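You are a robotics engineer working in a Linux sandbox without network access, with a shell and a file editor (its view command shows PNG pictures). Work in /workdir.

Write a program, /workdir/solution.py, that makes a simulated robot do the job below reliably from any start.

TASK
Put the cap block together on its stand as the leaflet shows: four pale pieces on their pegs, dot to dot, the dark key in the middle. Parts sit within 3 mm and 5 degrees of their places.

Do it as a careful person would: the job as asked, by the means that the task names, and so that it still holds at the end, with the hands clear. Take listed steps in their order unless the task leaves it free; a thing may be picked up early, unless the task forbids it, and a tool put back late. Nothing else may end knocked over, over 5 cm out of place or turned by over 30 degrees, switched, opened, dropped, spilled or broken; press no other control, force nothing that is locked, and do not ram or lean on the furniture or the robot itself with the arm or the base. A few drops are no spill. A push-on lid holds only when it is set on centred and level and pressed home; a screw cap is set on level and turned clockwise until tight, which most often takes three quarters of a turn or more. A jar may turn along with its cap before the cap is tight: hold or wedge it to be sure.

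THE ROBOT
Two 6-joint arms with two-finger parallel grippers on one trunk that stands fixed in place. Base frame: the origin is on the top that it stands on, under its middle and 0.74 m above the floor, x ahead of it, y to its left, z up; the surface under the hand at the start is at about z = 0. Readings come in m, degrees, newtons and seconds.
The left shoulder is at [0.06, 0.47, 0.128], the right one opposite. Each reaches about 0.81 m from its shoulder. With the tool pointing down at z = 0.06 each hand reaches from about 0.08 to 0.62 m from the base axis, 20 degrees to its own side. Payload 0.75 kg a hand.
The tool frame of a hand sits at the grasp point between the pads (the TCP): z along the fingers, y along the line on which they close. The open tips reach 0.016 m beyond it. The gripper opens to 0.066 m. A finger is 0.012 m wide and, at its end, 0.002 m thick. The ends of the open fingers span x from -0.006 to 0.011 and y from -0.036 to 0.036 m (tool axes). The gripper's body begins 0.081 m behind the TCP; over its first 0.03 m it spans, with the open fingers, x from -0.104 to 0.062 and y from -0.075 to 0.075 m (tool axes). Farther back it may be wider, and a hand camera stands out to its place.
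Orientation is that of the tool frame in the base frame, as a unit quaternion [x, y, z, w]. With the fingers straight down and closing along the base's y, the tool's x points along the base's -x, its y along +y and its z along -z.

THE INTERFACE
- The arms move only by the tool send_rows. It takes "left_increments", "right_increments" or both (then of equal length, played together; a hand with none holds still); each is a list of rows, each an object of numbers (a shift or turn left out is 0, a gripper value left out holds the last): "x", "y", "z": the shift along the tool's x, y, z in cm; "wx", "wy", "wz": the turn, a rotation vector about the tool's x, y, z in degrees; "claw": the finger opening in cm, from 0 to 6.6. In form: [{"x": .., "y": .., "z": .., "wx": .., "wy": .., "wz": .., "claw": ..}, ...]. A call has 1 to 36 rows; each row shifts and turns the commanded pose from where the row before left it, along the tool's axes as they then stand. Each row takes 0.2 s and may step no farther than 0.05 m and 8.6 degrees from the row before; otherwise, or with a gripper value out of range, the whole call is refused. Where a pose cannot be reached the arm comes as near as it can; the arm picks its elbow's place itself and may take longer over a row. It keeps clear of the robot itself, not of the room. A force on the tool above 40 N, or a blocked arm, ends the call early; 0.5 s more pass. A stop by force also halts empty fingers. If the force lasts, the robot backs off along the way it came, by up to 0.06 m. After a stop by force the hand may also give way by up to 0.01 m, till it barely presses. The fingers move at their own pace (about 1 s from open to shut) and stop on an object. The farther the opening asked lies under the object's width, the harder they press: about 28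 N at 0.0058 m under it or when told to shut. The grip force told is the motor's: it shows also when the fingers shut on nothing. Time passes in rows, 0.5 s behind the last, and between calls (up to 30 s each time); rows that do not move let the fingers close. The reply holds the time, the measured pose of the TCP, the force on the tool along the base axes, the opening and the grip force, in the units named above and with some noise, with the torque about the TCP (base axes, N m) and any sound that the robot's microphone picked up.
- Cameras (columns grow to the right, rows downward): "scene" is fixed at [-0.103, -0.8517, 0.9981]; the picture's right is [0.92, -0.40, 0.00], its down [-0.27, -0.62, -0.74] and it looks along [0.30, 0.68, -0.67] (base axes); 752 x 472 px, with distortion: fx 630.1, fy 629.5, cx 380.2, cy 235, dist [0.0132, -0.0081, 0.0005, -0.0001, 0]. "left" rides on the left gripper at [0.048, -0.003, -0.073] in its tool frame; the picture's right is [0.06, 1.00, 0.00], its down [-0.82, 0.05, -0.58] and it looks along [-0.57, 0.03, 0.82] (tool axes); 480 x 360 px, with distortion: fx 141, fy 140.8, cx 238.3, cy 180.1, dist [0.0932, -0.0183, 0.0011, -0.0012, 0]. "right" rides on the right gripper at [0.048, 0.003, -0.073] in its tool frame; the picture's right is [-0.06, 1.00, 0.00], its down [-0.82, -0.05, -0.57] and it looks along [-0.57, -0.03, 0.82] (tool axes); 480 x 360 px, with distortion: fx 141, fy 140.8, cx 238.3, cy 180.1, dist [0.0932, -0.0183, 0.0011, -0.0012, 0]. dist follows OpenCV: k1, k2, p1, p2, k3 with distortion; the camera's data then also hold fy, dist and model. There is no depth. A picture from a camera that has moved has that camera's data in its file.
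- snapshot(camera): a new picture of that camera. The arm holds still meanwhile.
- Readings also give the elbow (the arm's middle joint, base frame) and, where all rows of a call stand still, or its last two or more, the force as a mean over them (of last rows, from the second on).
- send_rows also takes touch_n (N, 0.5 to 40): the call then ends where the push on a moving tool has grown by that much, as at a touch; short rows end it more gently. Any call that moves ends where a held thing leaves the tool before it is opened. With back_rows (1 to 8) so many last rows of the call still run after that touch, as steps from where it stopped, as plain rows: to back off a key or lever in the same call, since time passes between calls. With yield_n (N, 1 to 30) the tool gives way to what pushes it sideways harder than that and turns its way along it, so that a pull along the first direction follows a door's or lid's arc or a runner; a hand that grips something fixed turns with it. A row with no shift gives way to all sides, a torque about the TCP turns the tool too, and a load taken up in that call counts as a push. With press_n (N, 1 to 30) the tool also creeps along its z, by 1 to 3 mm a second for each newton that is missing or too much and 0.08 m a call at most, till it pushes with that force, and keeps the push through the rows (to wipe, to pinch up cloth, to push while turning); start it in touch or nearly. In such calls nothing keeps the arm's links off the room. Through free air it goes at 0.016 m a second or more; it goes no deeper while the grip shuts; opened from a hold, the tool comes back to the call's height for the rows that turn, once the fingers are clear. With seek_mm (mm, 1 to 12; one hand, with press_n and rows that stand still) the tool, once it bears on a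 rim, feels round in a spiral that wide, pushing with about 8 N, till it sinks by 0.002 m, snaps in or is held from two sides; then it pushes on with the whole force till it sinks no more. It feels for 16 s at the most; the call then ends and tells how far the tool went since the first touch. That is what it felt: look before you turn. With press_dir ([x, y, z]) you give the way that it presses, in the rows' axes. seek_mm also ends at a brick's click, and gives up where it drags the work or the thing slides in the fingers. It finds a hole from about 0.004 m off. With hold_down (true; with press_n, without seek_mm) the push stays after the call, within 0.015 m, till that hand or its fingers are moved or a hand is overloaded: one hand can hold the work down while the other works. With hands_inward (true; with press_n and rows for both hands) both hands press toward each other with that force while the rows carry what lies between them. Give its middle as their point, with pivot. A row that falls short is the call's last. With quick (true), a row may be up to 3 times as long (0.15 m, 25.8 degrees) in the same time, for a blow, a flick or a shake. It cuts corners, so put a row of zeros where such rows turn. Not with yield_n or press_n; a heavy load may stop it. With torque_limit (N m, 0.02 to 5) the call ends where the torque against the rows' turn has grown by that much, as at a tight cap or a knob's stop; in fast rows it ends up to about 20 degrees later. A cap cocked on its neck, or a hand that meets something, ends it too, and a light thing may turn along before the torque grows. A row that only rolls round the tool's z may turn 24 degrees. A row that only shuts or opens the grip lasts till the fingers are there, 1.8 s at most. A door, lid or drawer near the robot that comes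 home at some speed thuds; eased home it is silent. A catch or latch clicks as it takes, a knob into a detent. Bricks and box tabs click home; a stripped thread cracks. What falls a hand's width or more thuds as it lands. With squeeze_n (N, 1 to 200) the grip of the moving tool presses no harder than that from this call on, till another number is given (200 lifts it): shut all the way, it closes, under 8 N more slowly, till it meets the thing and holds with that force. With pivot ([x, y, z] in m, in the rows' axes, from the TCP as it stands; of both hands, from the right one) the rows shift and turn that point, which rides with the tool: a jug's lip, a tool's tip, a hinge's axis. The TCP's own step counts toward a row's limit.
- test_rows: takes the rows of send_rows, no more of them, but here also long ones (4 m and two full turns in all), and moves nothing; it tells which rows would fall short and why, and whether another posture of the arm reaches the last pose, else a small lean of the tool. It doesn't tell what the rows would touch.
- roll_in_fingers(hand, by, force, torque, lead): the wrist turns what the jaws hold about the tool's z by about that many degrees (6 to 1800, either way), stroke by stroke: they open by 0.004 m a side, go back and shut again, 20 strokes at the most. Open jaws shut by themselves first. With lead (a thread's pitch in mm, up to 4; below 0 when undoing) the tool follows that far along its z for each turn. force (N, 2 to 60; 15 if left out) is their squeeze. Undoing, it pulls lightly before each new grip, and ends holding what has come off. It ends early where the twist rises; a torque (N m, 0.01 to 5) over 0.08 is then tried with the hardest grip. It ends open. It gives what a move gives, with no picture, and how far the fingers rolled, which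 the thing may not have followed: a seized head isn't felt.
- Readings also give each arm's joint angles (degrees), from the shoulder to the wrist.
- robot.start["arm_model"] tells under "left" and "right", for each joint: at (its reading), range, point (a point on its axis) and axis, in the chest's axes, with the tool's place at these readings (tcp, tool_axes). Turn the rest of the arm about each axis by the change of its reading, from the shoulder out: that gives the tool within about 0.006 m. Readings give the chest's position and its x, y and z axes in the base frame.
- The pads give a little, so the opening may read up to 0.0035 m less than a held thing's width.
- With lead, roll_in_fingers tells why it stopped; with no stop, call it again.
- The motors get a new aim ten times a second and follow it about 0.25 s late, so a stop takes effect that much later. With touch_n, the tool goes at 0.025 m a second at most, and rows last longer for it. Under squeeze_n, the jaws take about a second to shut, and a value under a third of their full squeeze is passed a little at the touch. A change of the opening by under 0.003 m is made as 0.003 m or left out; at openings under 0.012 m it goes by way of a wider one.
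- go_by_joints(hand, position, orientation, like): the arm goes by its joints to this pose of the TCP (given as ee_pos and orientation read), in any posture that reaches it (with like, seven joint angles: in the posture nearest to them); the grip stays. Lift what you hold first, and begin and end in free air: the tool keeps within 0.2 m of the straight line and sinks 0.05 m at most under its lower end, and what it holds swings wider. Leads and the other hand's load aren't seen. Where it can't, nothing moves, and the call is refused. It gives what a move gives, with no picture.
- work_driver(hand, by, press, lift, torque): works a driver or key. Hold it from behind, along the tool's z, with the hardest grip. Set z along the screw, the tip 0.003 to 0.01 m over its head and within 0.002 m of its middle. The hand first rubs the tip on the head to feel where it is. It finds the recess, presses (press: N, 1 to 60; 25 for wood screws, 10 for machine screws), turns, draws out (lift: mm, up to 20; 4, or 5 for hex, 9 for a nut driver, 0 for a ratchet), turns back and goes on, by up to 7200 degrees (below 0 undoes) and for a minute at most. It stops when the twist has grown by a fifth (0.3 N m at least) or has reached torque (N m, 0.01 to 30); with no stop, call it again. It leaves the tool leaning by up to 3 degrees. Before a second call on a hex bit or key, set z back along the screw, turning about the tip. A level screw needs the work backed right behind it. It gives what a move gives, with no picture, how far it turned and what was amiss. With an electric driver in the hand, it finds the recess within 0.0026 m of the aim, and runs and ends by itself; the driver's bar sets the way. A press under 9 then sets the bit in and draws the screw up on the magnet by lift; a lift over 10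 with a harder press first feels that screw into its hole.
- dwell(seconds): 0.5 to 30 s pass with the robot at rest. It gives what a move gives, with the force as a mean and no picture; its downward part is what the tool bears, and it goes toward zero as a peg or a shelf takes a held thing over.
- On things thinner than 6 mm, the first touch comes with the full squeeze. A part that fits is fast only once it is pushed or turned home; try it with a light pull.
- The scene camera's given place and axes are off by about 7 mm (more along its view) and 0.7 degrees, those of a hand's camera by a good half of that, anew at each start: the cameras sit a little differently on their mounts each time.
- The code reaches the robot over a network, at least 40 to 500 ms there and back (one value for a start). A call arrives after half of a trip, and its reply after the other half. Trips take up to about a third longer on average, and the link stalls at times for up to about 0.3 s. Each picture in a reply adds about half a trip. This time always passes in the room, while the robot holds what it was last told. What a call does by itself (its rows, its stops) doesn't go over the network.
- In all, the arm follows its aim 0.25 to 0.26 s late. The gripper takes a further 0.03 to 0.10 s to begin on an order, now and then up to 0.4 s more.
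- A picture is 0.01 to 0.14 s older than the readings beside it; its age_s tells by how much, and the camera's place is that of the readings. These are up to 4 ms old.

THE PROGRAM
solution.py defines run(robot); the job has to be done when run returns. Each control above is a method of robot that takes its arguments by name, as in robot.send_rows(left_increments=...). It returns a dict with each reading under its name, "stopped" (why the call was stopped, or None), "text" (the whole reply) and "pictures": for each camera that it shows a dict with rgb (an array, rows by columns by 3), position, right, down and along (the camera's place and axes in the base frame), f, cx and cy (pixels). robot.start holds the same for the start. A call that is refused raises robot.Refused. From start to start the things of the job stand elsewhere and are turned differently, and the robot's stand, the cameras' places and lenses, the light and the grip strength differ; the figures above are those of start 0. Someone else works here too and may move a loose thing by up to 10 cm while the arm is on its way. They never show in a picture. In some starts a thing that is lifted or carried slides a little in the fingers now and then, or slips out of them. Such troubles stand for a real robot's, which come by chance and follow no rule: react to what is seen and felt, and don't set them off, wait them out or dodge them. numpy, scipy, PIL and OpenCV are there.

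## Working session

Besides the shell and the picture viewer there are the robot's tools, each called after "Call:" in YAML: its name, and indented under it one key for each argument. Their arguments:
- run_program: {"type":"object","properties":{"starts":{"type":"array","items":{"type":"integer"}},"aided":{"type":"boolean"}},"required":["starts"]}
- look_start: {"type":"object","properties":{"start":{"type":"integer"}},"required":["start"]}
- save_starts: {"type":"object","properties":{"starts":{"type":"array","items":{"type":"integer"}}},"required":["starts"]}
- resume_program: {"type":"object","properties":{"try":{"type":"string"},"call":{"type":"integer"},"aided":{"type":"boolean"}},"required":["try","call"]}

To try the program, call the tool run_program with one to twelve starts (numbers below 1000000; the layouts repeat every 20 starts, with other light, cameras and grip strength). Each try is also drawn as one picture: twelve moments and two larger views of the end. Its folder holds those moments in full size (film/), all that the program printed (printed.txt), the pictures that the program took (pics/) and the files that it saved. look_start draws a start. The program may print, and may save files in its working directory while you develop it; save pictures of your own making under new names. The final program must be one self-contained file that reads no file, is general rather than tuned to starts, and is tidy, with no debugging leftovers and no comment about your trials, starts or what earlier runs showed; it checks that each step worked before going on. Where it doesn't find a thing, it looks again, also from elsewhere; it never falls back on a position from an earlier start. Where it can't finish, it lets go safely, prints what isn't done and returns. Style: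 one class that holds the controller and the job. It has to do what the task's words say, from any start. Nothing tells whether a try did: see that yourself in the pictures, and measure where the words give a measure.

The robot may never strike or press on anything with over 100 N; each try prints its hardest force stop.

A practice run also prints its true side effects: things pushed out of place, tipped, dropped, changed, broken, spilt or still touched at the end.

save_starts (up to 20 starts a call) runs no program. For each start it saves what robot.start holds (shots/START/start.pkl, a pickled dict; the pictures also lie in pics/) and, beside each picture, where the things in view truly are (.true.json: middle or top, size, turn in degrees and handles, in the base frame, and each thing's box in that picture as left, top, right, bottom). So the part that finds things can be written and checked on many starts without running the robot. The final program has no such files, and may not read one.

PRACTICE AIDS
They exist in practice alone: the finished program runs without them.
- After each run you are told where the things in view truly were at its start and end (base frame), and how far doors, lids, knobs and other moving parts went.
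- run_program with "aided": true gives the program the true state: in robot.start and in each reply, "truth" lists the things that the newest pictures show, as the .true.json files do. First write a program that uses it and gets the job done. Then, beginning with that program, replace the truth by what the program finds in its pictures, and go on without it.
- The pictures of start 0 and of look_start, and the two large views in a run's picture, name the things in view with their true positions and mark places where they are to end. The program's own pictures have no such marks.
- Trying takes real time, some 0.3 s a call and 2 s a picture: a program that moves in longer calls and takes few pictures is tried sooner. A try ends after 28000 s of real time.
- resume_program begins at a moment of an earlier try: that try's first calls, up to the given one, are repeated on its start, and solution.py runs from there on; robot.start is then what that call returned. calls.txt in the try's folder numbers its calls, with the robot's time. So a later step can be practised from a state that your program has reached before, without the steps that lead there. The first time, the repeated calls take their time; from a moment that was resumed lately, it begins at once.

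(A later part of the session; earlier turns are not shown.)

Call:
run_program:
  starts: [170003,271104,372207,473308,574409,675510,776611,877712,978813,179914,280015,381116]

```text
start 170003: the program ran to its end; ended at 510 s after 242 calls; force stops 0; side effects: none; picture: runs/077_start170003/film.png
truly, at the start (base frame, m): brow piece middle [0.275, 0.205, 0.044], turned -105.0 degrees; nape piece middle [0.319, -0.18, 0.043], turned -20.0 degrees; side piece middle [0.458, -0.086, 0.043], turned -7.0 degrees; side piece middle [0.414, 0.277, 0.043], turned 176.0 degrees; block key middle [0.426, 0.114, 0.044], turned -99.0 degrees; cap block leaflet middle [0.672, 0.122, 0.133], turned -93.0 degrees
truly, at the end (base frame, m): brow piece middle [0.278, 0.02, 0.094], turned -90.0 degrees; nape piece middle [0.392, 0.02, 0.093], turned -90.0 degrees; side piece middle [0.335, 0.073, 0.093], turned -90.0 degrees; side piece middle [0.335, -0.032, 0.093], turned -90.0 degrees; block key middle [0.335, 0.021, 0.094], turned -90.0 degrees
The cap block is together.

start 271104: the program ran to its end; ended at 580 s after 297 calls; force stops 0; side effects: none; picture: runs/077_start271104/film.png
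truly, at the start (base frame, m): brow piece middle [0.297, 0.176, 0.044], turned -94.0 degrees; nape piece middle [0.314, -0.259, 0.043], turned -25.0 degrees; side piece middle [0.202, -0.12, 0.043], turned 69.0 degrees; side piece middle [0.393, 0.345, 0.043], turned 56.0 degrees; block key middle [0.453, 0.228, 0.044], turned -88.0 degrees; cap block leaflet middle [0.515, -0.077, 0.133], turned -94.0 degrees
truly, at the end (base frame, m): brow piece middle [0.227, 0.02, 0.094], turned -90.0 degrees; nape piece middle [0.342, 0.02, 0.093], turned -90.0 degrees; side piece middle [0.284, 0.073, 0.093], turned -90.0 degrees; side piece middle [0.285, -0.032, 0.093], turned -90.0 degrees; block key middle [0.284, 0.021, 0.094], turned -90.0 degrees
The black side has slipped out of the fingers.
The cap block is together.

start 372207: the program ran to its end; ended at 527 s after 255 calls; force stops 0; side effects: none; picture: runs/077_start372207/film.png
truly, at the start (base frame, m): brow piece middle [0.207, 0.168, 0.044], turned -51.0 degrees; nape piece middle [0.264, -0.293, 0.043], turned -21.0 degrees; side piece middle [0.298, -0.095, 0.043], turned -59.0 degrees; side piece middle [0.313, 0.333, 0.043], turned -7.0 degrees; block key middle [0.421, 0.175, 0.044], turned 129.0 degrees; cap block leaflet middle [0.579, -0.008, 0.133], turned -88.0 degrees
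truly, at the end (base frame, m): brow piece middle [0.177, 0.02, 0.094], turned -90.0 degrees; nape piece middle [0.292, 0.02, 0.093], turned -90.0 degrees; side piece middle [0.234, 0.072, 0.093], turned -90.0 degrees; side piece middle [0.234, -0.033, 0.093], turned -90.0 degrees; block key middle [0.234, 0.02, 0.094], turned -90.0 degrees
The green side sits badly in the fingers and is put back.
The cap block is together.

start 473308: the program ran to its end; ended at 639 s after 294 calls; force stops 0; side effects: none; picture: runs/077_start473308/film.png
truly, at the start (base frame, m): brow piece middle [0.319, 0.146, 0.044], turned -34.0 degrees; nape piece middle [0.376, -0.356, 0.043], turned -49.0 degrees; side piece middle [0.272, -0.235, 0.043], turned 99.0 degrees; side piece middle [0.271, 0.282, 0.043], turned 120.0 degrees; block key middle [0.4, 0.038, 0.044], turned 164.0 degrees; cap block leaflet middle [0.633, -0.068, 0.133], turned -94.0 degrees
truly, at the end (base frame, m): brow piece middle [0.227, -0.08, 0.094], turned -90.0 degrees; nape piece middle [0.342, -0.08, 0.093], turned -90.0 degrees; side piece middle [0.285, -0.027, 0.093], turned -90.0 degrees; side piece middle [0.285, -0.132, 0.093], turned -90.0 degrees; block key middle [0.285, -0.08, 0.094], turned -90.0 degrees
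The nape sits badly in the fingers and is put back.
The black side has slipped out of the fingers.
The cap block is together.

start 574409: the program ran to its end; ended at 551 s after 231 calls; force stops 0; side effects: none; picture: runs/077_start574409/film.png
truly, at the start (base frame, m): brow piece middle [0.187, 0.07, 0.044], turned -102.0 degrees; nape piece middle [0.4, -0.366, 0.043], turned 5.0 degrees; side piece middle [0.326, -0.157, 0.043], turned -104.0 degrees; side piece middle [0.443, 0.29, 0.043], turned -162.0 degrees; block key middle [0.342, 0.107, 0.044], turned -128.0 degrees; cap block leaflet middle [0.685, 0.011, 0.133], turned -93.0 degrees
truly, at the end (base frame, m): brow piece middle [0.277, -0.03, 0.094], turned -90.0 degrees; nape piece middle [0.393, -0.03, 0.093], turned -90.0 degrees; side piece middle [0.335, 0.022, 0.093], turned -90.0 degrees; side piece middle [0.335, -0.083, 0.093], turned -90.0 degrees; block key middle [0.335, -0.03, 0.094], turned -90.0 degrees
The cap block is together.

start 675510: the program ran to its end; ended at 489 s after 233 calls; force stops 0; side effects: none; picture: runs/077_start675510/film.png
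truly, at the start (base frame, m): brow piece middle [0.294, 0.256, 0.044], turned -85.0 degrees; nape piece middle [0.23, -0.296, 0.043], turned 8.0 degrees; side piece middle [0.238, -0.101, 0.043], turned 89.0 degrees; side piece middle [0.452, 0.313, 0.043], turned -112.0 degrees; block key middle [0.411, 0.082, 0.044], turned 83.0 degrees; cap block leaflet middle [0.627, -0.035, 0.133], turned -88.0 degrees
truly, at the end (base frame, m): brow piece middle [0.227, 0.019, 0.094], turned -90.0 degrees; nape piece middle [0.342, 0.02, 0.093], turned -90.0 degrees; side piece middle [0.285, 0.073, 0.093], turned -90.0 degrees; side piece middle [0.285, -0.033, 0.093], turned -90.0 degrees; block key middle [0.285, 0.021, 0.094], turned -90.0 degrees
The cap block is together.

start 776611: the program ran to its end; ended at 577 s after 242 calls; force stops 0; side effects: none; picture: runs/077_start776611/film.png
truly, at the start (base frame, m): brow piece middle [0.197, 0.163, 0.044], turned -33.0 degrees; nape piece middle [0.198, -0.328, 0.043], turned 5.0 degrees; side piece middle [0.463, -0.006, 0.043], turned -175.0 degrees; side piece middle [0.418, 0.289, 0.043], turned 173.0 degrees; block key middle [0.144, -0.037, 0.044], turned 135.0 degrees; cap block leaflet middle [0.627, 0.071, 0.133], turned -89.0 degrees
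truly, at the end (base frame, m): brow piece middle [0.227, -0.03, 0.094], turned -89.0 degrees; nape piece middle [0.342, -0.03, 0.093], turned -90.0 degrees; side piece middle [0.285, 0.023, 0.093], turned -90.0 degrees; side piece middle [0.285, -0.082, 0.093], turned -90.0 degrees; block key middle [0.285, -0.03, 0.094], turned -89.0 degrees
The cap block is together.

start 877712: the program ran to its end; ended at 430 s after 204 calls; force stops 0; side effects: none; picture: runs/077_start877712/film.png
truly, at the start (base frame, m): brow piece middle [0.229, 0.214, 0.044], turned -43.0 degrees; nape piece middle [0.328, -0.289, 0.043], turned -54.0 degrees; side piece middle [0.274, -0.17, 0.043], turned -82.0 degrees; side piece middle [0.372, 0.13, 0.043], turned 151.0 degrees; block key middle [0.367, -0.074, 0.044], turned -22.0 degrees; cap block leaflet middle [0.559, -0.111, 0.133], turned -88.0 degrees
truly, at the end (base frame, m): brow piece middle [0.177, 0.02, 0.094], turned -90.0 degrees; nape piece middle [0.293, 0.02, 0.093], turned -90.0 degrees; side piece middle [0.235, 0.072, 0.093], turned -90.0 degrees; side piece middle [0.235, -0.032, 0.093], turned -90.0 degrees; block key middle [0.236, 0.021, 0.094], turned -90.0 degrees
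The cap block is together.

start 978813: the program ran to its end; ended at 477 s after 228 calls; force stops 0; side effects: none; picture: runs/077_start978813/film.png
truly, at the start (base frame, m): brow piece middle [0.244, 0.213, 0.044], turned -109.0 degrees; nape piece middle [0.307, -0.224, 0.043], turned -38.0 degrees; side piece middle [0.294, -0.053, 0.043], turned -74.0 degrees; side piece middle [0.485, 0.33, 0.043], turned 105.0 degrees; block key middle [0.385, 0.219, 0.044], turned 7.0 degrees; cap block leaflet middle [0.63, -0.014, 0.133], turned -100.0 degrees
truly, at the end (base frame, m): brow piece middle [0.277, 0.07, 0.094], turned -90.0 degrees; nape piece middle [0.393, 0.07, 0.093], turned -90.0 degrees; side piece middle [0.334, 0.123, 0.093], turned -90.0 degrees; side piece middle [0.335, 0.017, 0.093], turned -90.0 degrees; block key middle [0.335, 0.069, 0.094], turned -90.0 degrees
The green side sits badly in the fingers and is put back.
The cap block is together.

start 179914: the program ran to its end; ended at 642 s after 292 calls; force stops 0; side effects: none; picture: runs/077_start179914/film.png
truly, at the start (base frame, m): brow piece middle [0.239, 0.152, 0.044], turned -103.0 degrees; nape piece middle [0.191, -0.172, 0.043], turned -43.0 degrees; side piece middle [0.385, -0.096, 0.043], turned 120.0 degrees; side piece middle [0.34, 0.392, 0.043], turned 171.0 degrees; block key middle [0.415, 0.201, 0.044], turned 104.0 degrees; cap block leaflet middle [0.668, 0.113, 0.133], turned -100.0 degrees
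truly, at the end (base frame, m): brow piece middle [0.277, 0.02, 0.094], turned -90.0 degrees; nape piece middle [0.392, 0.02, 0.093], turned -90.0 degrees; side piece middle [0.335, 0.072, 0.093], turned -90.0 degrees; side piece middle [0.334, -0.033, 0.093], turned -90.0 degrees; block key middle [0.336, 0.019, 0.094], turned -90.0 degrees
The brow has slipped out of the fingers.
The green side has slipped out of the fingers.
The black side has slipped out of the fingers.
The cap block is together.

start 280015: the program ran to its end; ended at 455 s after 212 calls; force stops 0; side effects: none; picture: runs/077_start280015/film.png
truly, at the start (base frame, m): brow piece middle [0.274, 0.037, 0.044], turned -51.0 degrees; nape piece middle [0.201, -0.363, 0.043], turned -36.0 degrees; side piece middle [0.264, -0.227, 0.043], turned 106.0 degrees; side piece middle [0.503, 0.314, 0.043], turned -119.0 degrees; block key middle [0.45, 0.094, 0.044], turned -25.0 degrees; cap block leaflet middle [0.671, -0.084, 0.133], turned -95.0 degrees
truly, at the end (base frame, m): brow piece middle [0.277, -0.08, 0.094], turned -90.0 degrees; nape piece middle [0.393, -0.08, 0.093], turned -90.0 degrees; side piece middle [0.334, -0.028, 0.093], turned -90.0 degrees; side piece middle [0.335, -0.133, 0.093], turned -90.0 degrees; block key middle [0.335, -0.08, 0.094], turned -90.0 degrees
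The cap block is together.

start 381116: the program ran to its end; ended at 762 s after 317 calls; force stops 0; side effects: none; picture: runs/077_start381116/film.png
truly, at the start (base frame, m): brow piece middle [0.312, 0.13, 0.044], turned -76.0 degrees; nape piece middle [0.217, -0.328, 0.043], turned -32.0 degrees; side piece middle [0.336, -0.352, 0.043], turned -174.0 degrees; side piece middle [0.169, 0.307, 0.043], turned 49.0 degrees; block key middle [0.408, -0.05, 0.044], turned -144.0 degrees; cap block leaflet middle [0.575, -0.108, 0.133], turned -95.0 degrees
truly, at the end (base frame, m): brow piece middle [0.177, -0.08, 0.094], turned -90.0 degrees; nape piece middle [0.293, -0.08, 0.093], turned -90.0 degrees; side piece middle [0.234, -0.028, 0.093], turned -90.0 degrees; side piece middle [0.235, -0.133, 0.093], turned -90.0 degrees; block key middle [0.236, -0.08, 0.094], turned -89.0 degrees
The brow has slipped out of the fingers.
The brow has slipped out of the fingers.
The black side has slipped out of the fingers.
The cap block is together.
```

Call:
run_program:
  starts: [482217,583318,684419,785520,886621,987722,188825,289926,390032,491136,592238,693339]

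```text
start 482217: the program ran to its end; ended at 430 s after 224 calls; force stops 0; side effects: none; picture: runs/078_start482217/film.png
truly, at the start (base frame, m): brow piece middle [0.165, 0.036, 0.044], turned -80.0 degrees; nape piece middle [0.186, -0.306, 0.043], turned 22.0 degrees; side piece middle [0.497, -0.313, 0.043], turned 6.0 degrees; side piece middle [0.357, 0.223, 0.043], turned -106.0 degrees; block key middle [0.417, 0.351, 0.044], turned -136.0 degrees; cap block leaflet middle [0.612, 0.025, 0.133], turned -90.0 degrees
truly, at the end (base frame, m): brow piece middle [0.227, -0.08, 0.094], turned -90.0 degrees; nape piece middle [0.342, -0.08, 0.093], turned -90.0 degrees; side piece middle [0.285, -0.027, 0.093], turned -90.0 degrees; side piece middle [0.284, -0.133, 0.093], turned -90.0 degrees; block key middle [0.285, -0.08, 0.094], turned -90.0 degrees
The cap block is together.

start 583318: the program ran to its end; ended at 554 s after 265 calls; force stops 0; side effects: none; picture: runs/078_start583318/film.png
truly, at the start (base frame, m): brow piece middle [0.112, 0.155, 0.044], turned -95.0 degrees; nape piece middle [0.29, -0.322, 0.043], turned -22.0 degrees; side piece middle [0.285, -0.222, 0.043], turned 82.0 degrees; side piece middle [0.337, 0.29, 0.043], turned -79.0 degrees; block key middle [0.402, 0.071, 0.044], turned 39.0 degrees; cap block leaflet middle [0.569, -0.021, 0.133], turned -93.0 degrees
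truly, at the end (base frame, m): brow piece middle [0.177, -0.03, 0.094], turned -90.0 degrees; nape piece middle [0.293, -0.03, 0.093], turned -90.0 degrees; side piece middle [0.234, 0.022, 0.093], turned -90.0 degrees; side piece middle [0.235, -0.083, 0.093], turned -90.0 degrees; block key middle [0.235, -0.029, 0.094], turned -90.0 degrees
The black side sits badly in the fingers and is put back.
The cap block is together.

start 684419: the program ran to its end; ended at 441 s after 205 calls; force stops 0; side effects: none; picture: runs/078_start684419/film.png
truly, at the start (base frame, m): brow piece middle [0.11, 0.222, 0.044], turned -36.0 degrees; nape piece middle [0.284, -0.29, 0.043], turned -47.0 degrees; side piece middle [0.248, -0.167, 0.043], turned -89.0 degrees; side piece middle [0.348, 0.394, 0.043], turned -171.0 degrees; block key middle [0.336, 0.109, 0.044], turned -176.0 degrees; cap block leaflet middle [0.565, 0.01, 0.133], turned -90.0 degrees
truly, at the end (base frame, m): brow piece middle [0.177, 0.02, 0.094], turned -90.0 degrees; nape piece middle [0.292, 0.02, 0.093], turned -90.0 degrees; side piece middle [0.234, 0.073, 0.093], turned -90.0 degrees; side piece middle [0.234, -0.032, 0.093], turned -90.0 degrees; block key middle [0.235, 0.02, 0.094], turned -90.0 degrees
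The cap block is together.

start 785520: the program ran to its end; ended at 542 s after 231 calls; force stops 0; side effects: none; picture: runs/078_start785520/film.png
truly, at the start (base frame, m): brow piece middle [0.185, 0.204, 0.044], turned -63.0 degrees; nape piece middle [0.223, -0.235, 0.043], turned -3.0 degrees; side piece middle [0.442, 0.098, 0.043], turned 10.0 degrees; side piece middle [0.379, 0.379, 0.043], turned -37.0 degrees; block key middle [0.496, 0.238, 0.044], turned 10.0 degrees; cap block leaflet middle [0.65, -0.102, 0.133], turned -90.0 degrees
truly, at the end (base frame, m): brow piece middle [0.277, 0.02, 0.094], turned -90.0 degrees; nape piece middle [0.393, 0.02, 0.093], turned -90.0 degrees; side piece middle [0.335, 0.073, 0.093], turned -90.0 degrees; side piece middle [0.334, -0.032, 0.093], turned -90.0 degrees; block key middle [0.335, 0.019, 0.094], turned -90.0 degrees
The cap block is together.

start 886621: the program ran to its end; ended at 592 s after 253 calls; force stops 0; side effects: none; picture: runs/078_start886621/film.png
truly, at the start (base frame, m): brow piece middle [0.398, 0.182, 0.044], turned -51.0 degrees; nape piece middle [0.293, -0.318, 0.043], turned -18.0 degrees; side piece middle [0.426, -0.201, 0.043], turned 163.0 degrees; side piece middle [0.286, 0.403, 0.043], turned -150.0 degrees; block key middle [0.539, -0.002, 0.044], turned 10.0 degrees; cap block leaflet middle [0.692, 0.081, 0.133], turned -91.0 degrees
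truly, at the end (base frame, m): brow piece middle [0.277, 0.02, 0.094], turned -90.0 degrees; nape piece middle [0.392, 0.02, 0.093], turned -90.0 degrees; side piece middle [0.334, 0.072, 0.093], turned -90.0 degrees; side piece middle [0.334, -0.033, 0.093], turned -90.0 degrees; block key middle [0.334, 0.019, 0.094], turned -90.0 degrees
The cap block is together.

start 987722: the program ran to its end; ended at 818 s after 360 calls; force stops 0; side effects: none; picture: runs/078_start987722/film.png
truly, at the start (base frame, m): brow piece middle [0.065, 0.263, 0.044], turned -44.0 degrees; nape piece middle [0.032, -0.245, 0.043], turned -40.0 degrees; side piece middle [0.337, -0.229, 0.043], turned -129.0 degrees; side piece middle [0.249, 0.357, 0.043], turned 84.0 degrees; block key middle [0.253, 0.256, 0.044], turned 32.0 degrees; cap block leaflet middle [0.524, 0.09, 0.133], turned -94.0 degrees
truly, at the end (base frame, m): brow piece middle [0.127, 0.07, 0.094], turned -90.0 degrees; nape piece middle [0.243, 0.07, 0.093], turned -90.0 degrees; side piece middle [0.185, 0.122, 0.093], turned -90.0 degrees; side piece middle [0.185, 0.017, 0.093], turned -90.0 degrees; block key middle [0.185, 0.07, 0.094], turned -90.0 degrees
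The brow has slipped out of the fingers.
The green side has slipped out of the fingers.
The green side has slipped out of the fingers.
The green side sits badly in the fingers and is put back.
The green side sits badly in the fingers and is put back.
The cap block is together.

start 188825: the program ran to its end; ended at 536 s after 243 calls; force stops 0; side effects: none; picture: runs/078_start188825/film.png
truly, at the start (base frame, m): brow piece middle [0.228, 0.098, 0.044], turned -102.0 degrees; nape piece middle [0.29, -0.284, 0.043], turned -14.0 degrees; side piece middle [0.128, -0.163, 0.043], turned -130.0 degrees; side piece middle [0.431, -0.013, 0.043], turned -154.0 degrees; block key middle [0.367, 0.176, 0.044], turned 16.0 degrees; cap block leaflet middle [0.626, -0.205, 0.133], turned -90.0 degrees
truly, at the end (base frame, m): brow piece middle [0.227, -0.08, 0.094], turned -90.0 degrees; nape piece middle [0.343, -0.08, 0.093], turned -90.0 degrees; side piece middle [0.285, -0.027, 0.093], turned -90.0 degrees; side piece middle [0.284, -0.133, 0.093], turned -90.0 degrees; block key middle [0.286, -0.08, 0.094], turned -90.0 degrees
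The black side has slipped out of the fingers.
The key has slipped out of the fingers.
The cap block is together.

start 289926: the program ran to its end; ended at 589 s after 271 calls; force stops 0; side effects: none; picture: runs/078_start289926/film.png
truly, at the start (base frame, m): brow piece middle [0.132, 0.116, 0.044], turned -76.0 degrees; nape piece middle [0.14, -0.192, 0.043], turned -40.0 degrees; side piece middle [0.313, -0.252, 0.043], turned 32.0 degrees; side piece middle [0.31, 0.003, 0.043], turned -174.0 degrees; block key middle [0.285, 0.168, 0.044], turned -144.0 degrees; cap block leaflet middle [0.522, 0.058, 0.133], turned -96.0 degrees
truly, at the end (base frame, m): brow piece middle [0.127, -0.03, 0.094], turned -90.0 degrees; nape piece middle [0.243, -0.03, 0.093], turned -90.0 degrees; side piece middle [0.185, 0.023, 0.093], turned -90.0 degrees; side piece middle [0.185, -0.082, 0.093], turned -90.0 degrees; block key middle [0.186, -0.029, 0.094], turned -90.0 degrees
The key has slipped out of the fingers.
The cap block is together.

start 390032: the program ran to its end; ended at 570 s after 254 calls; force stops 0; side effects: none; picture: runs/078_start390032/film.png
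truly, at the start (base frame, m): brow piece middle [0.229, 0.214, 0.044], turned -43.0 degrees; nape piece middle [0.328, -0.289, 0.043], turned -54.0 degrees; side piece middle [0.274, -0.17, 0.043], turned -82.0 degrees; side piece middle [0.372, 0.13, 0.043], turned 151.0 degrees; block key middle [0.367, -0.074, 0.044], turned -22.0 degrees; cap block leaflet middle [0.559, -0.111, 0.133], turned -88.0 degrees
truly, at the end (base frame, m): brow piece middle [0.177, 0.02, 0.094], turned -90.0 degrees; nape piece middle [0.293, 0.02, 0.093], turned -90.0 degrees; side piece middle [0.235, 0.073, 0.093], turned -90.0 degrees; side piece middle [0.234, -0.032, 0.093], turned -90.0 degrees; block key middle [0.236, 0.02, 0.094], turned -90.0 degrees
The cap block is together.

start 491136: the program ran to its end; ended at 511 s after 229 calls; force stops 0; side effects: none; picture: runs/078_start491136/film.png
truly, at the start (base frame, m): brow piece middle [0.312, 0.13, 0.044], turned -76.0 degrees; nape piece middle [0.217, -0.328, 0.043], turned -32.0 degrees; side piece middle [0.336, -0.352, 0.043], turned -174.0 degrees; side piece middle [0.169, 0.307, 0.043], turned 49.0 degrees; block key middle [0.408, -0.05, 0.044], turned -144.0 degrees; cap block leaflet middle [0.575, -0.108, 0.133], turned -95.0 degrees
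truly, at the end (base frame, m): brow piece middle [0.177, -0.08, 0.094], turned -90.0 degrees; nape piece middle [0.293, -0.08, 0.093], turned -90.0 degrees; side piece middle [0.235, -0.027, 0.093], turned -90.0 degrees; side piece middle [0.234, -0.132, 0.093], turned -89.0 degrees; block key middle [0.236, -0.08, 0.094], turned -90.0 degrees
The cap block is together.

start 592238: the program ran to its end; ended at 620 s after 286 calls; force stops 0; side effects: none; picture: runs/078_start592238/film.png
truly, at the start (base frame, m): brow piece middle [0.112, 0.155, 0.044], turned -95.0 degrees; nape piece middle [0.29, -0.322, 0.043], turned -22.0 degrees; side piece middle [0.285, -0.222, 0.043], turned 82.0 degrees; side piece middle [0.337, 0.29, 0.043], turned -79.0 degrees; block key middle [0.402, 0.071, 0.044], turned 39.0 degrees; cap block leaflet middle [0.569, -0.021, 0.133], turned -93.0 degrees
truly, at the end (base frame, m): brow piece middle [0.178, -0.03, 0.094], turned -90.0 degrees; nape piece middle [0.293, -0.03, 0.093], turned -90.0 degrees; side piece middle [0.234, 0.023, 0.093], turned -90.0 degrees; side piece middle [0.235, -0.082, 0.093], turned -90.0 degrees; block key middle [0.235, -0.029, 0.094], turned -90.0 degrees
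The nape sits badly in the fingers and is put back.
The cap block is together.

start 693339: the program ran to its end; ended at 966 s after 402 calls; force stops 0; side effects: none; picture: runs/078_start693339/film.png
truly, at the start (base frame, m): brow piece middle [0.11, 0.222, 0.044], turned -36.0 degrees; nape piece middle [0.284, -0.29, 0.043], turned -47.0 degrees; side piece middle [0.248, -0.167, 0.043], turned -89.0 degrees; side piece middle [0.348, 0.394, 0.043], turned -171.0 degrees; block key middle [0.336, 0.109, 0.044], turned -176.0 degrees; cap block leaflet middle [0.565, 0.01, 0.133], turned -90.0 degrees
truly, at the end (base frame, m): brow piece middle [0.177, 0.02, 0.094], turned -90.0 degrees; nape piece middle [0.292, 0.02, 0.093], turned -90.0 degrees; side piece middle [0.235, 0.073, 0.093], turned -90.0 degrees; side piece middle [0.235, -0.032, 0.093], turned -90.0 degrees; block key middle [0.234, 0.021, 0.094], turned -90.0 degrees
The green side sits badly in the fingers and is put back.
The green side has slipped out of the fingers.
The green side sits badly in the fingers and is put back.
The key has slipped out of the fingers.
The key has slipped out of the fingers.
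The cap block is together.
```

```bash
cd /workdir && cmp solution.py dev/final_v6.py && echo same && wc -l solution.py && ls runs | tail -50 | tr '\n' ' ' && echo && echo slipped && grep -c "slipped" runs/07[5-8]_*/printed.txt | grep -v ':0' ; echo putback; grep -c "put back" runs/07[5-8]_*/printed.txt | grep -v ':0'; echo; for f in runs/07[5-8]_*/printed.txt; do tail -1 $f; done | sort | uniq -c
```

```text
same
1629 solution.py
074_start4158 074_start4159 075_start5000 075_start5021 075_start5042 075_start5063 075_start5084 075_start5105 075_start5126 075_start5147 075_start5168 075_start5189 075_start5210 075_start5231 076_start5252 076_start5273 076_start5294 076_start5315 076_start5336 076_start5357 076_start5378 076_start5399 076_start6401 076_start6422 076_start6446 076_start6465 077_start170003 077_start179914 077_start271104 077_start280015 077_start372207 077_start381116 077_start473308 077_start574409 077_start675510 077_start776611 077_start877712 077_start978813 078_start188825 078_start289926 078_start390032 078_start482217 078_start491136 078_start583318 078_start592238 078_start684419 078_start693339 078_start785520 078_start886621 078_start987722 
slipped
runs/076_start5294/printed.txt:2
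runs/076_start5399/printed.txt:1
runs/076_start6446/printed.txt:1
runs/077_start179914/printed.txt:3
runs/077_start271104/printed.txt:1
runs/077_start381116/printed.txt:3
runs/077_start473308/printed.txt:1
runs/078_start188825/printed.txt:2
runs/078_start289926/printed.txt:1
runs/078_start693339/printed.txt:3
runs/078_start987722/printed.txt:3
putback
runs/075_start5042/printed.txt:1
runs/075_start5063/printed.txt:2
runs/075_start5168/printed.txt:1
runs/075_start5231/printed.txt:1
runs/076_start5294/printed.txt:5
runs/076_start5399/printed.txt:3
runs/077_start372207/printed.txt:1
runs/077_start473308/printed.txt:1
runs/077_start978813/printed.txt:1
runs/078_start583318/printed.txt:1
runs/078_start592238/printed.txt:1
runs/078_start693339/printed.txt:2
runs/078_start987722/printed.txt:2

     48 The cap block is together.
```

View /workdir/runs/078_start693339/film.png

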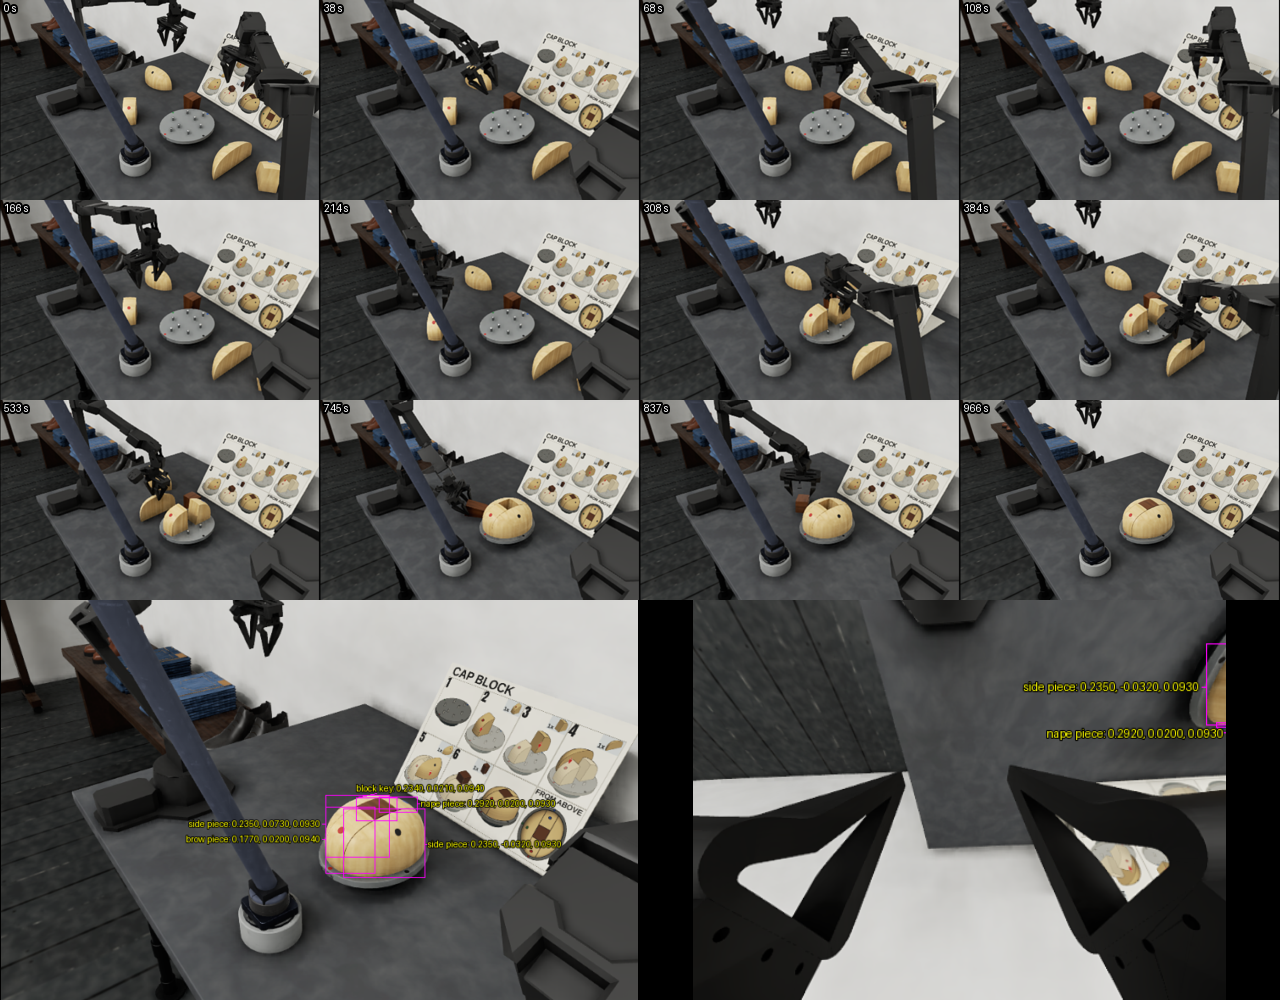

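```bash
cd /workdir && python -m py_compile solution.py && echo compiled && grep -nE "open\(|truth|pickle|imwrite|np\.save|np\.load|TODO|debug|trial|earlier run|start [0-9]" solution.py; grep -n "^class \|^def \|^import\|^from" solution.py; sed -n 1,30p solution.py; echo ----; cat runs/078_start693339/printed.txt; echo ----; cat runs/076_start5294/printed.txt; echo ----; cat runs/07[5-8]_*/printed.txt | sed 's/[0-9.]\+/N/g' | sort | uniq -c | sort -rn | head -40
```

```text
compiled
8:import heapq
9:from collections import Counter
10:from contextlib import suppress
11:from functools import lru_cache
12:from itertools import chain, islice, product
13:from types import SimpleNamespace
15:import cv2
16:import numpy as np
17:from scipy.spatial import ConvexHull
18:from scipy.spatial.transform import Rotation
68:def turn(x=0.0, y=0.0, z=0.0):
72:def turn_vector(matrix):
76:def pose(rotation=np.eye(3), position=(0, 0, 0)):
82:def shift(x=0.0, y=0.0, z=0.0):
86:def invert(frame):
90:def apply(frame, points):
94:def unit(vectors):
98:def spread(degrees, millimetres):
103:def on_table(degrees, millimetres):
108:def about(point, vector):
113:def resting(place):
118:def lying(place):
122:def upside_down(place):
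126:def tilt(place):
130:def arm_frames(hand, joints):
143:def arm_joints(hand, tool):
157:def reachable(joints):
161:def gap(first, second):
166:def sweep(first, second):
172:def rows_between(start, end):
183:def finger_points(opening):
190:def body_points():
198:def leaning(ahead, forward, sideways, roll):
204:def cut(points, plane):
215:def solid(corners, normals=np.empty((0, 3))):
222:def distance(planes, points):
227:def ring(a, b, z=0.0, count=32):
232:def robot_solids():
241:def remoteness(point):
246:def dot(colour, centre, normal, radius):
253:def make_grips(name, corners, planes):
275:def laid(shape, down):
282:def stood(shape, place):
287:def make_shapes():
334:def camera_pose(picture):
339:def make_view(camera, picture):
362:def to_pixels(view, rays):
374:def to_ray(view, pixel):
379:def sample(image, pixels):
384:def outline(view, corners):
410:def find_edges(view, mask, pixels, outward, reach, glossy):
436:def entry_depth(planes, eye, points, margin):
445:def find_leaflet(sightings):
471:def colour_name(rgb):
482:def slide(image, polygon):
495:class CapBlockJob:
1628:def run(robot):
"""Puts the cap block together: brow, nape, both sides and then the key.

One Kalman filter holds the arms' calibration and the poses of the stand and the pieces. Every
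picture corrects it, by matching the outlines of the known shapes. All pieces are described in
the frame of the finished block (origin in the middle of the stand's top, x toward the nape, y
toward the green dot), so a piece is home when its frame coincides with the stand's.
"""
import heapq
from collections import Counter
from contextlib import suppress
from functools import lru_cache
from itertools import chain, islice, product
from types import SimpleNamespace

import cv2
import numpy as np
from scipy.spatial import ConvexHull
from scipy.spatial.transform import Rotation

DEG = np.pi / 180
PIECES = ("brow", "nape", "green side", "black side", "key")
THINGS = ("stand",) + PIECES
SIDE = {"left": 1, "right": -1}

# The block and its stand (m).
HEIGHT = 0.08732
HALF_WIDTH = 0.0246
SLOT_FOOT, SLOT_SLOPE = 0.0182, 0.0985
STAND_TOP = 0.05
PEG_TOP = 0.015
----
The green side sits badly in the fingers and is put back.
The green side has slipped out of the fingers.
The green side sits badly in the fingers and is put back.
The key has slipped out of the fingers.
The key has slipped out of the fingers.
The cap block is together.
----
The brow sits badly in the fingers and is put back.
The brow sits badly in the fingers and is put back.
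The green side sits badly in the fingers and is put back.
The green side sits badly in the fingers and is put back.
The green side has slipped out of the fingers.
The black side sits badly in the fingers and is put back.
The black side has slipped out of the fingers.
The cap block is together.
----
     48 The cap block is togetherN
     14 The green side sits badly in the fingers and is put backN
      6 The black side has slipped out of the fingersN
      5 The green side has slipped out of the fingersN
      5 The brow has slipped out of the fingersN
      4 The key has slipped out of the fingersN
      3 The nape sits badly in the fingers and is put backN
      2 The brow sits badly in the fingers and is put backN
      2 The black side sits badly in the fingers and is put backN
      1 The nape has slipped out of the fingersN
      1 The key sits badly in the fingers and is put backN
```

View /workdir/runs/076_start5294/film.png

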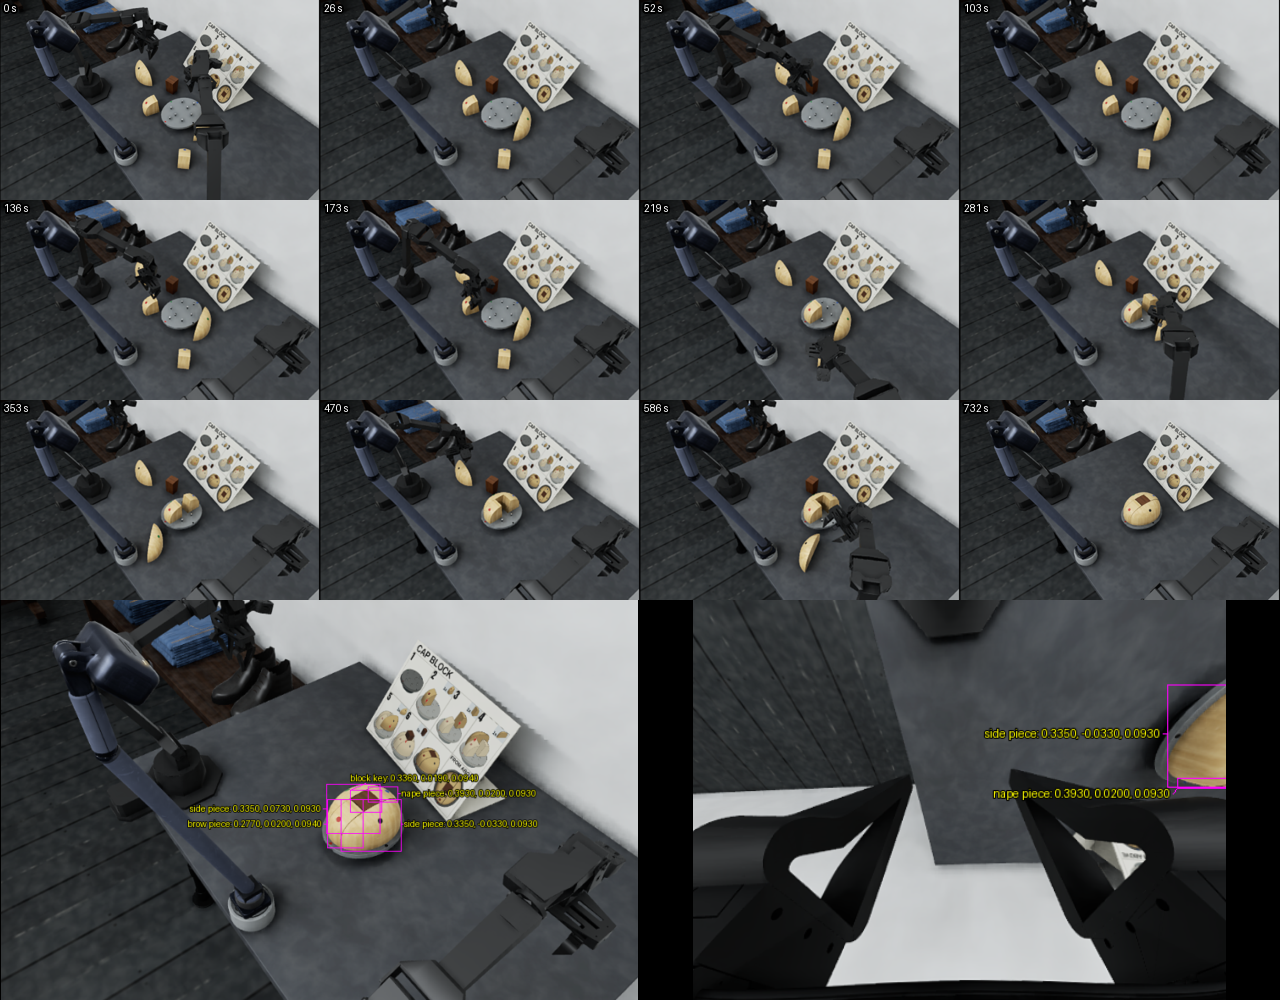

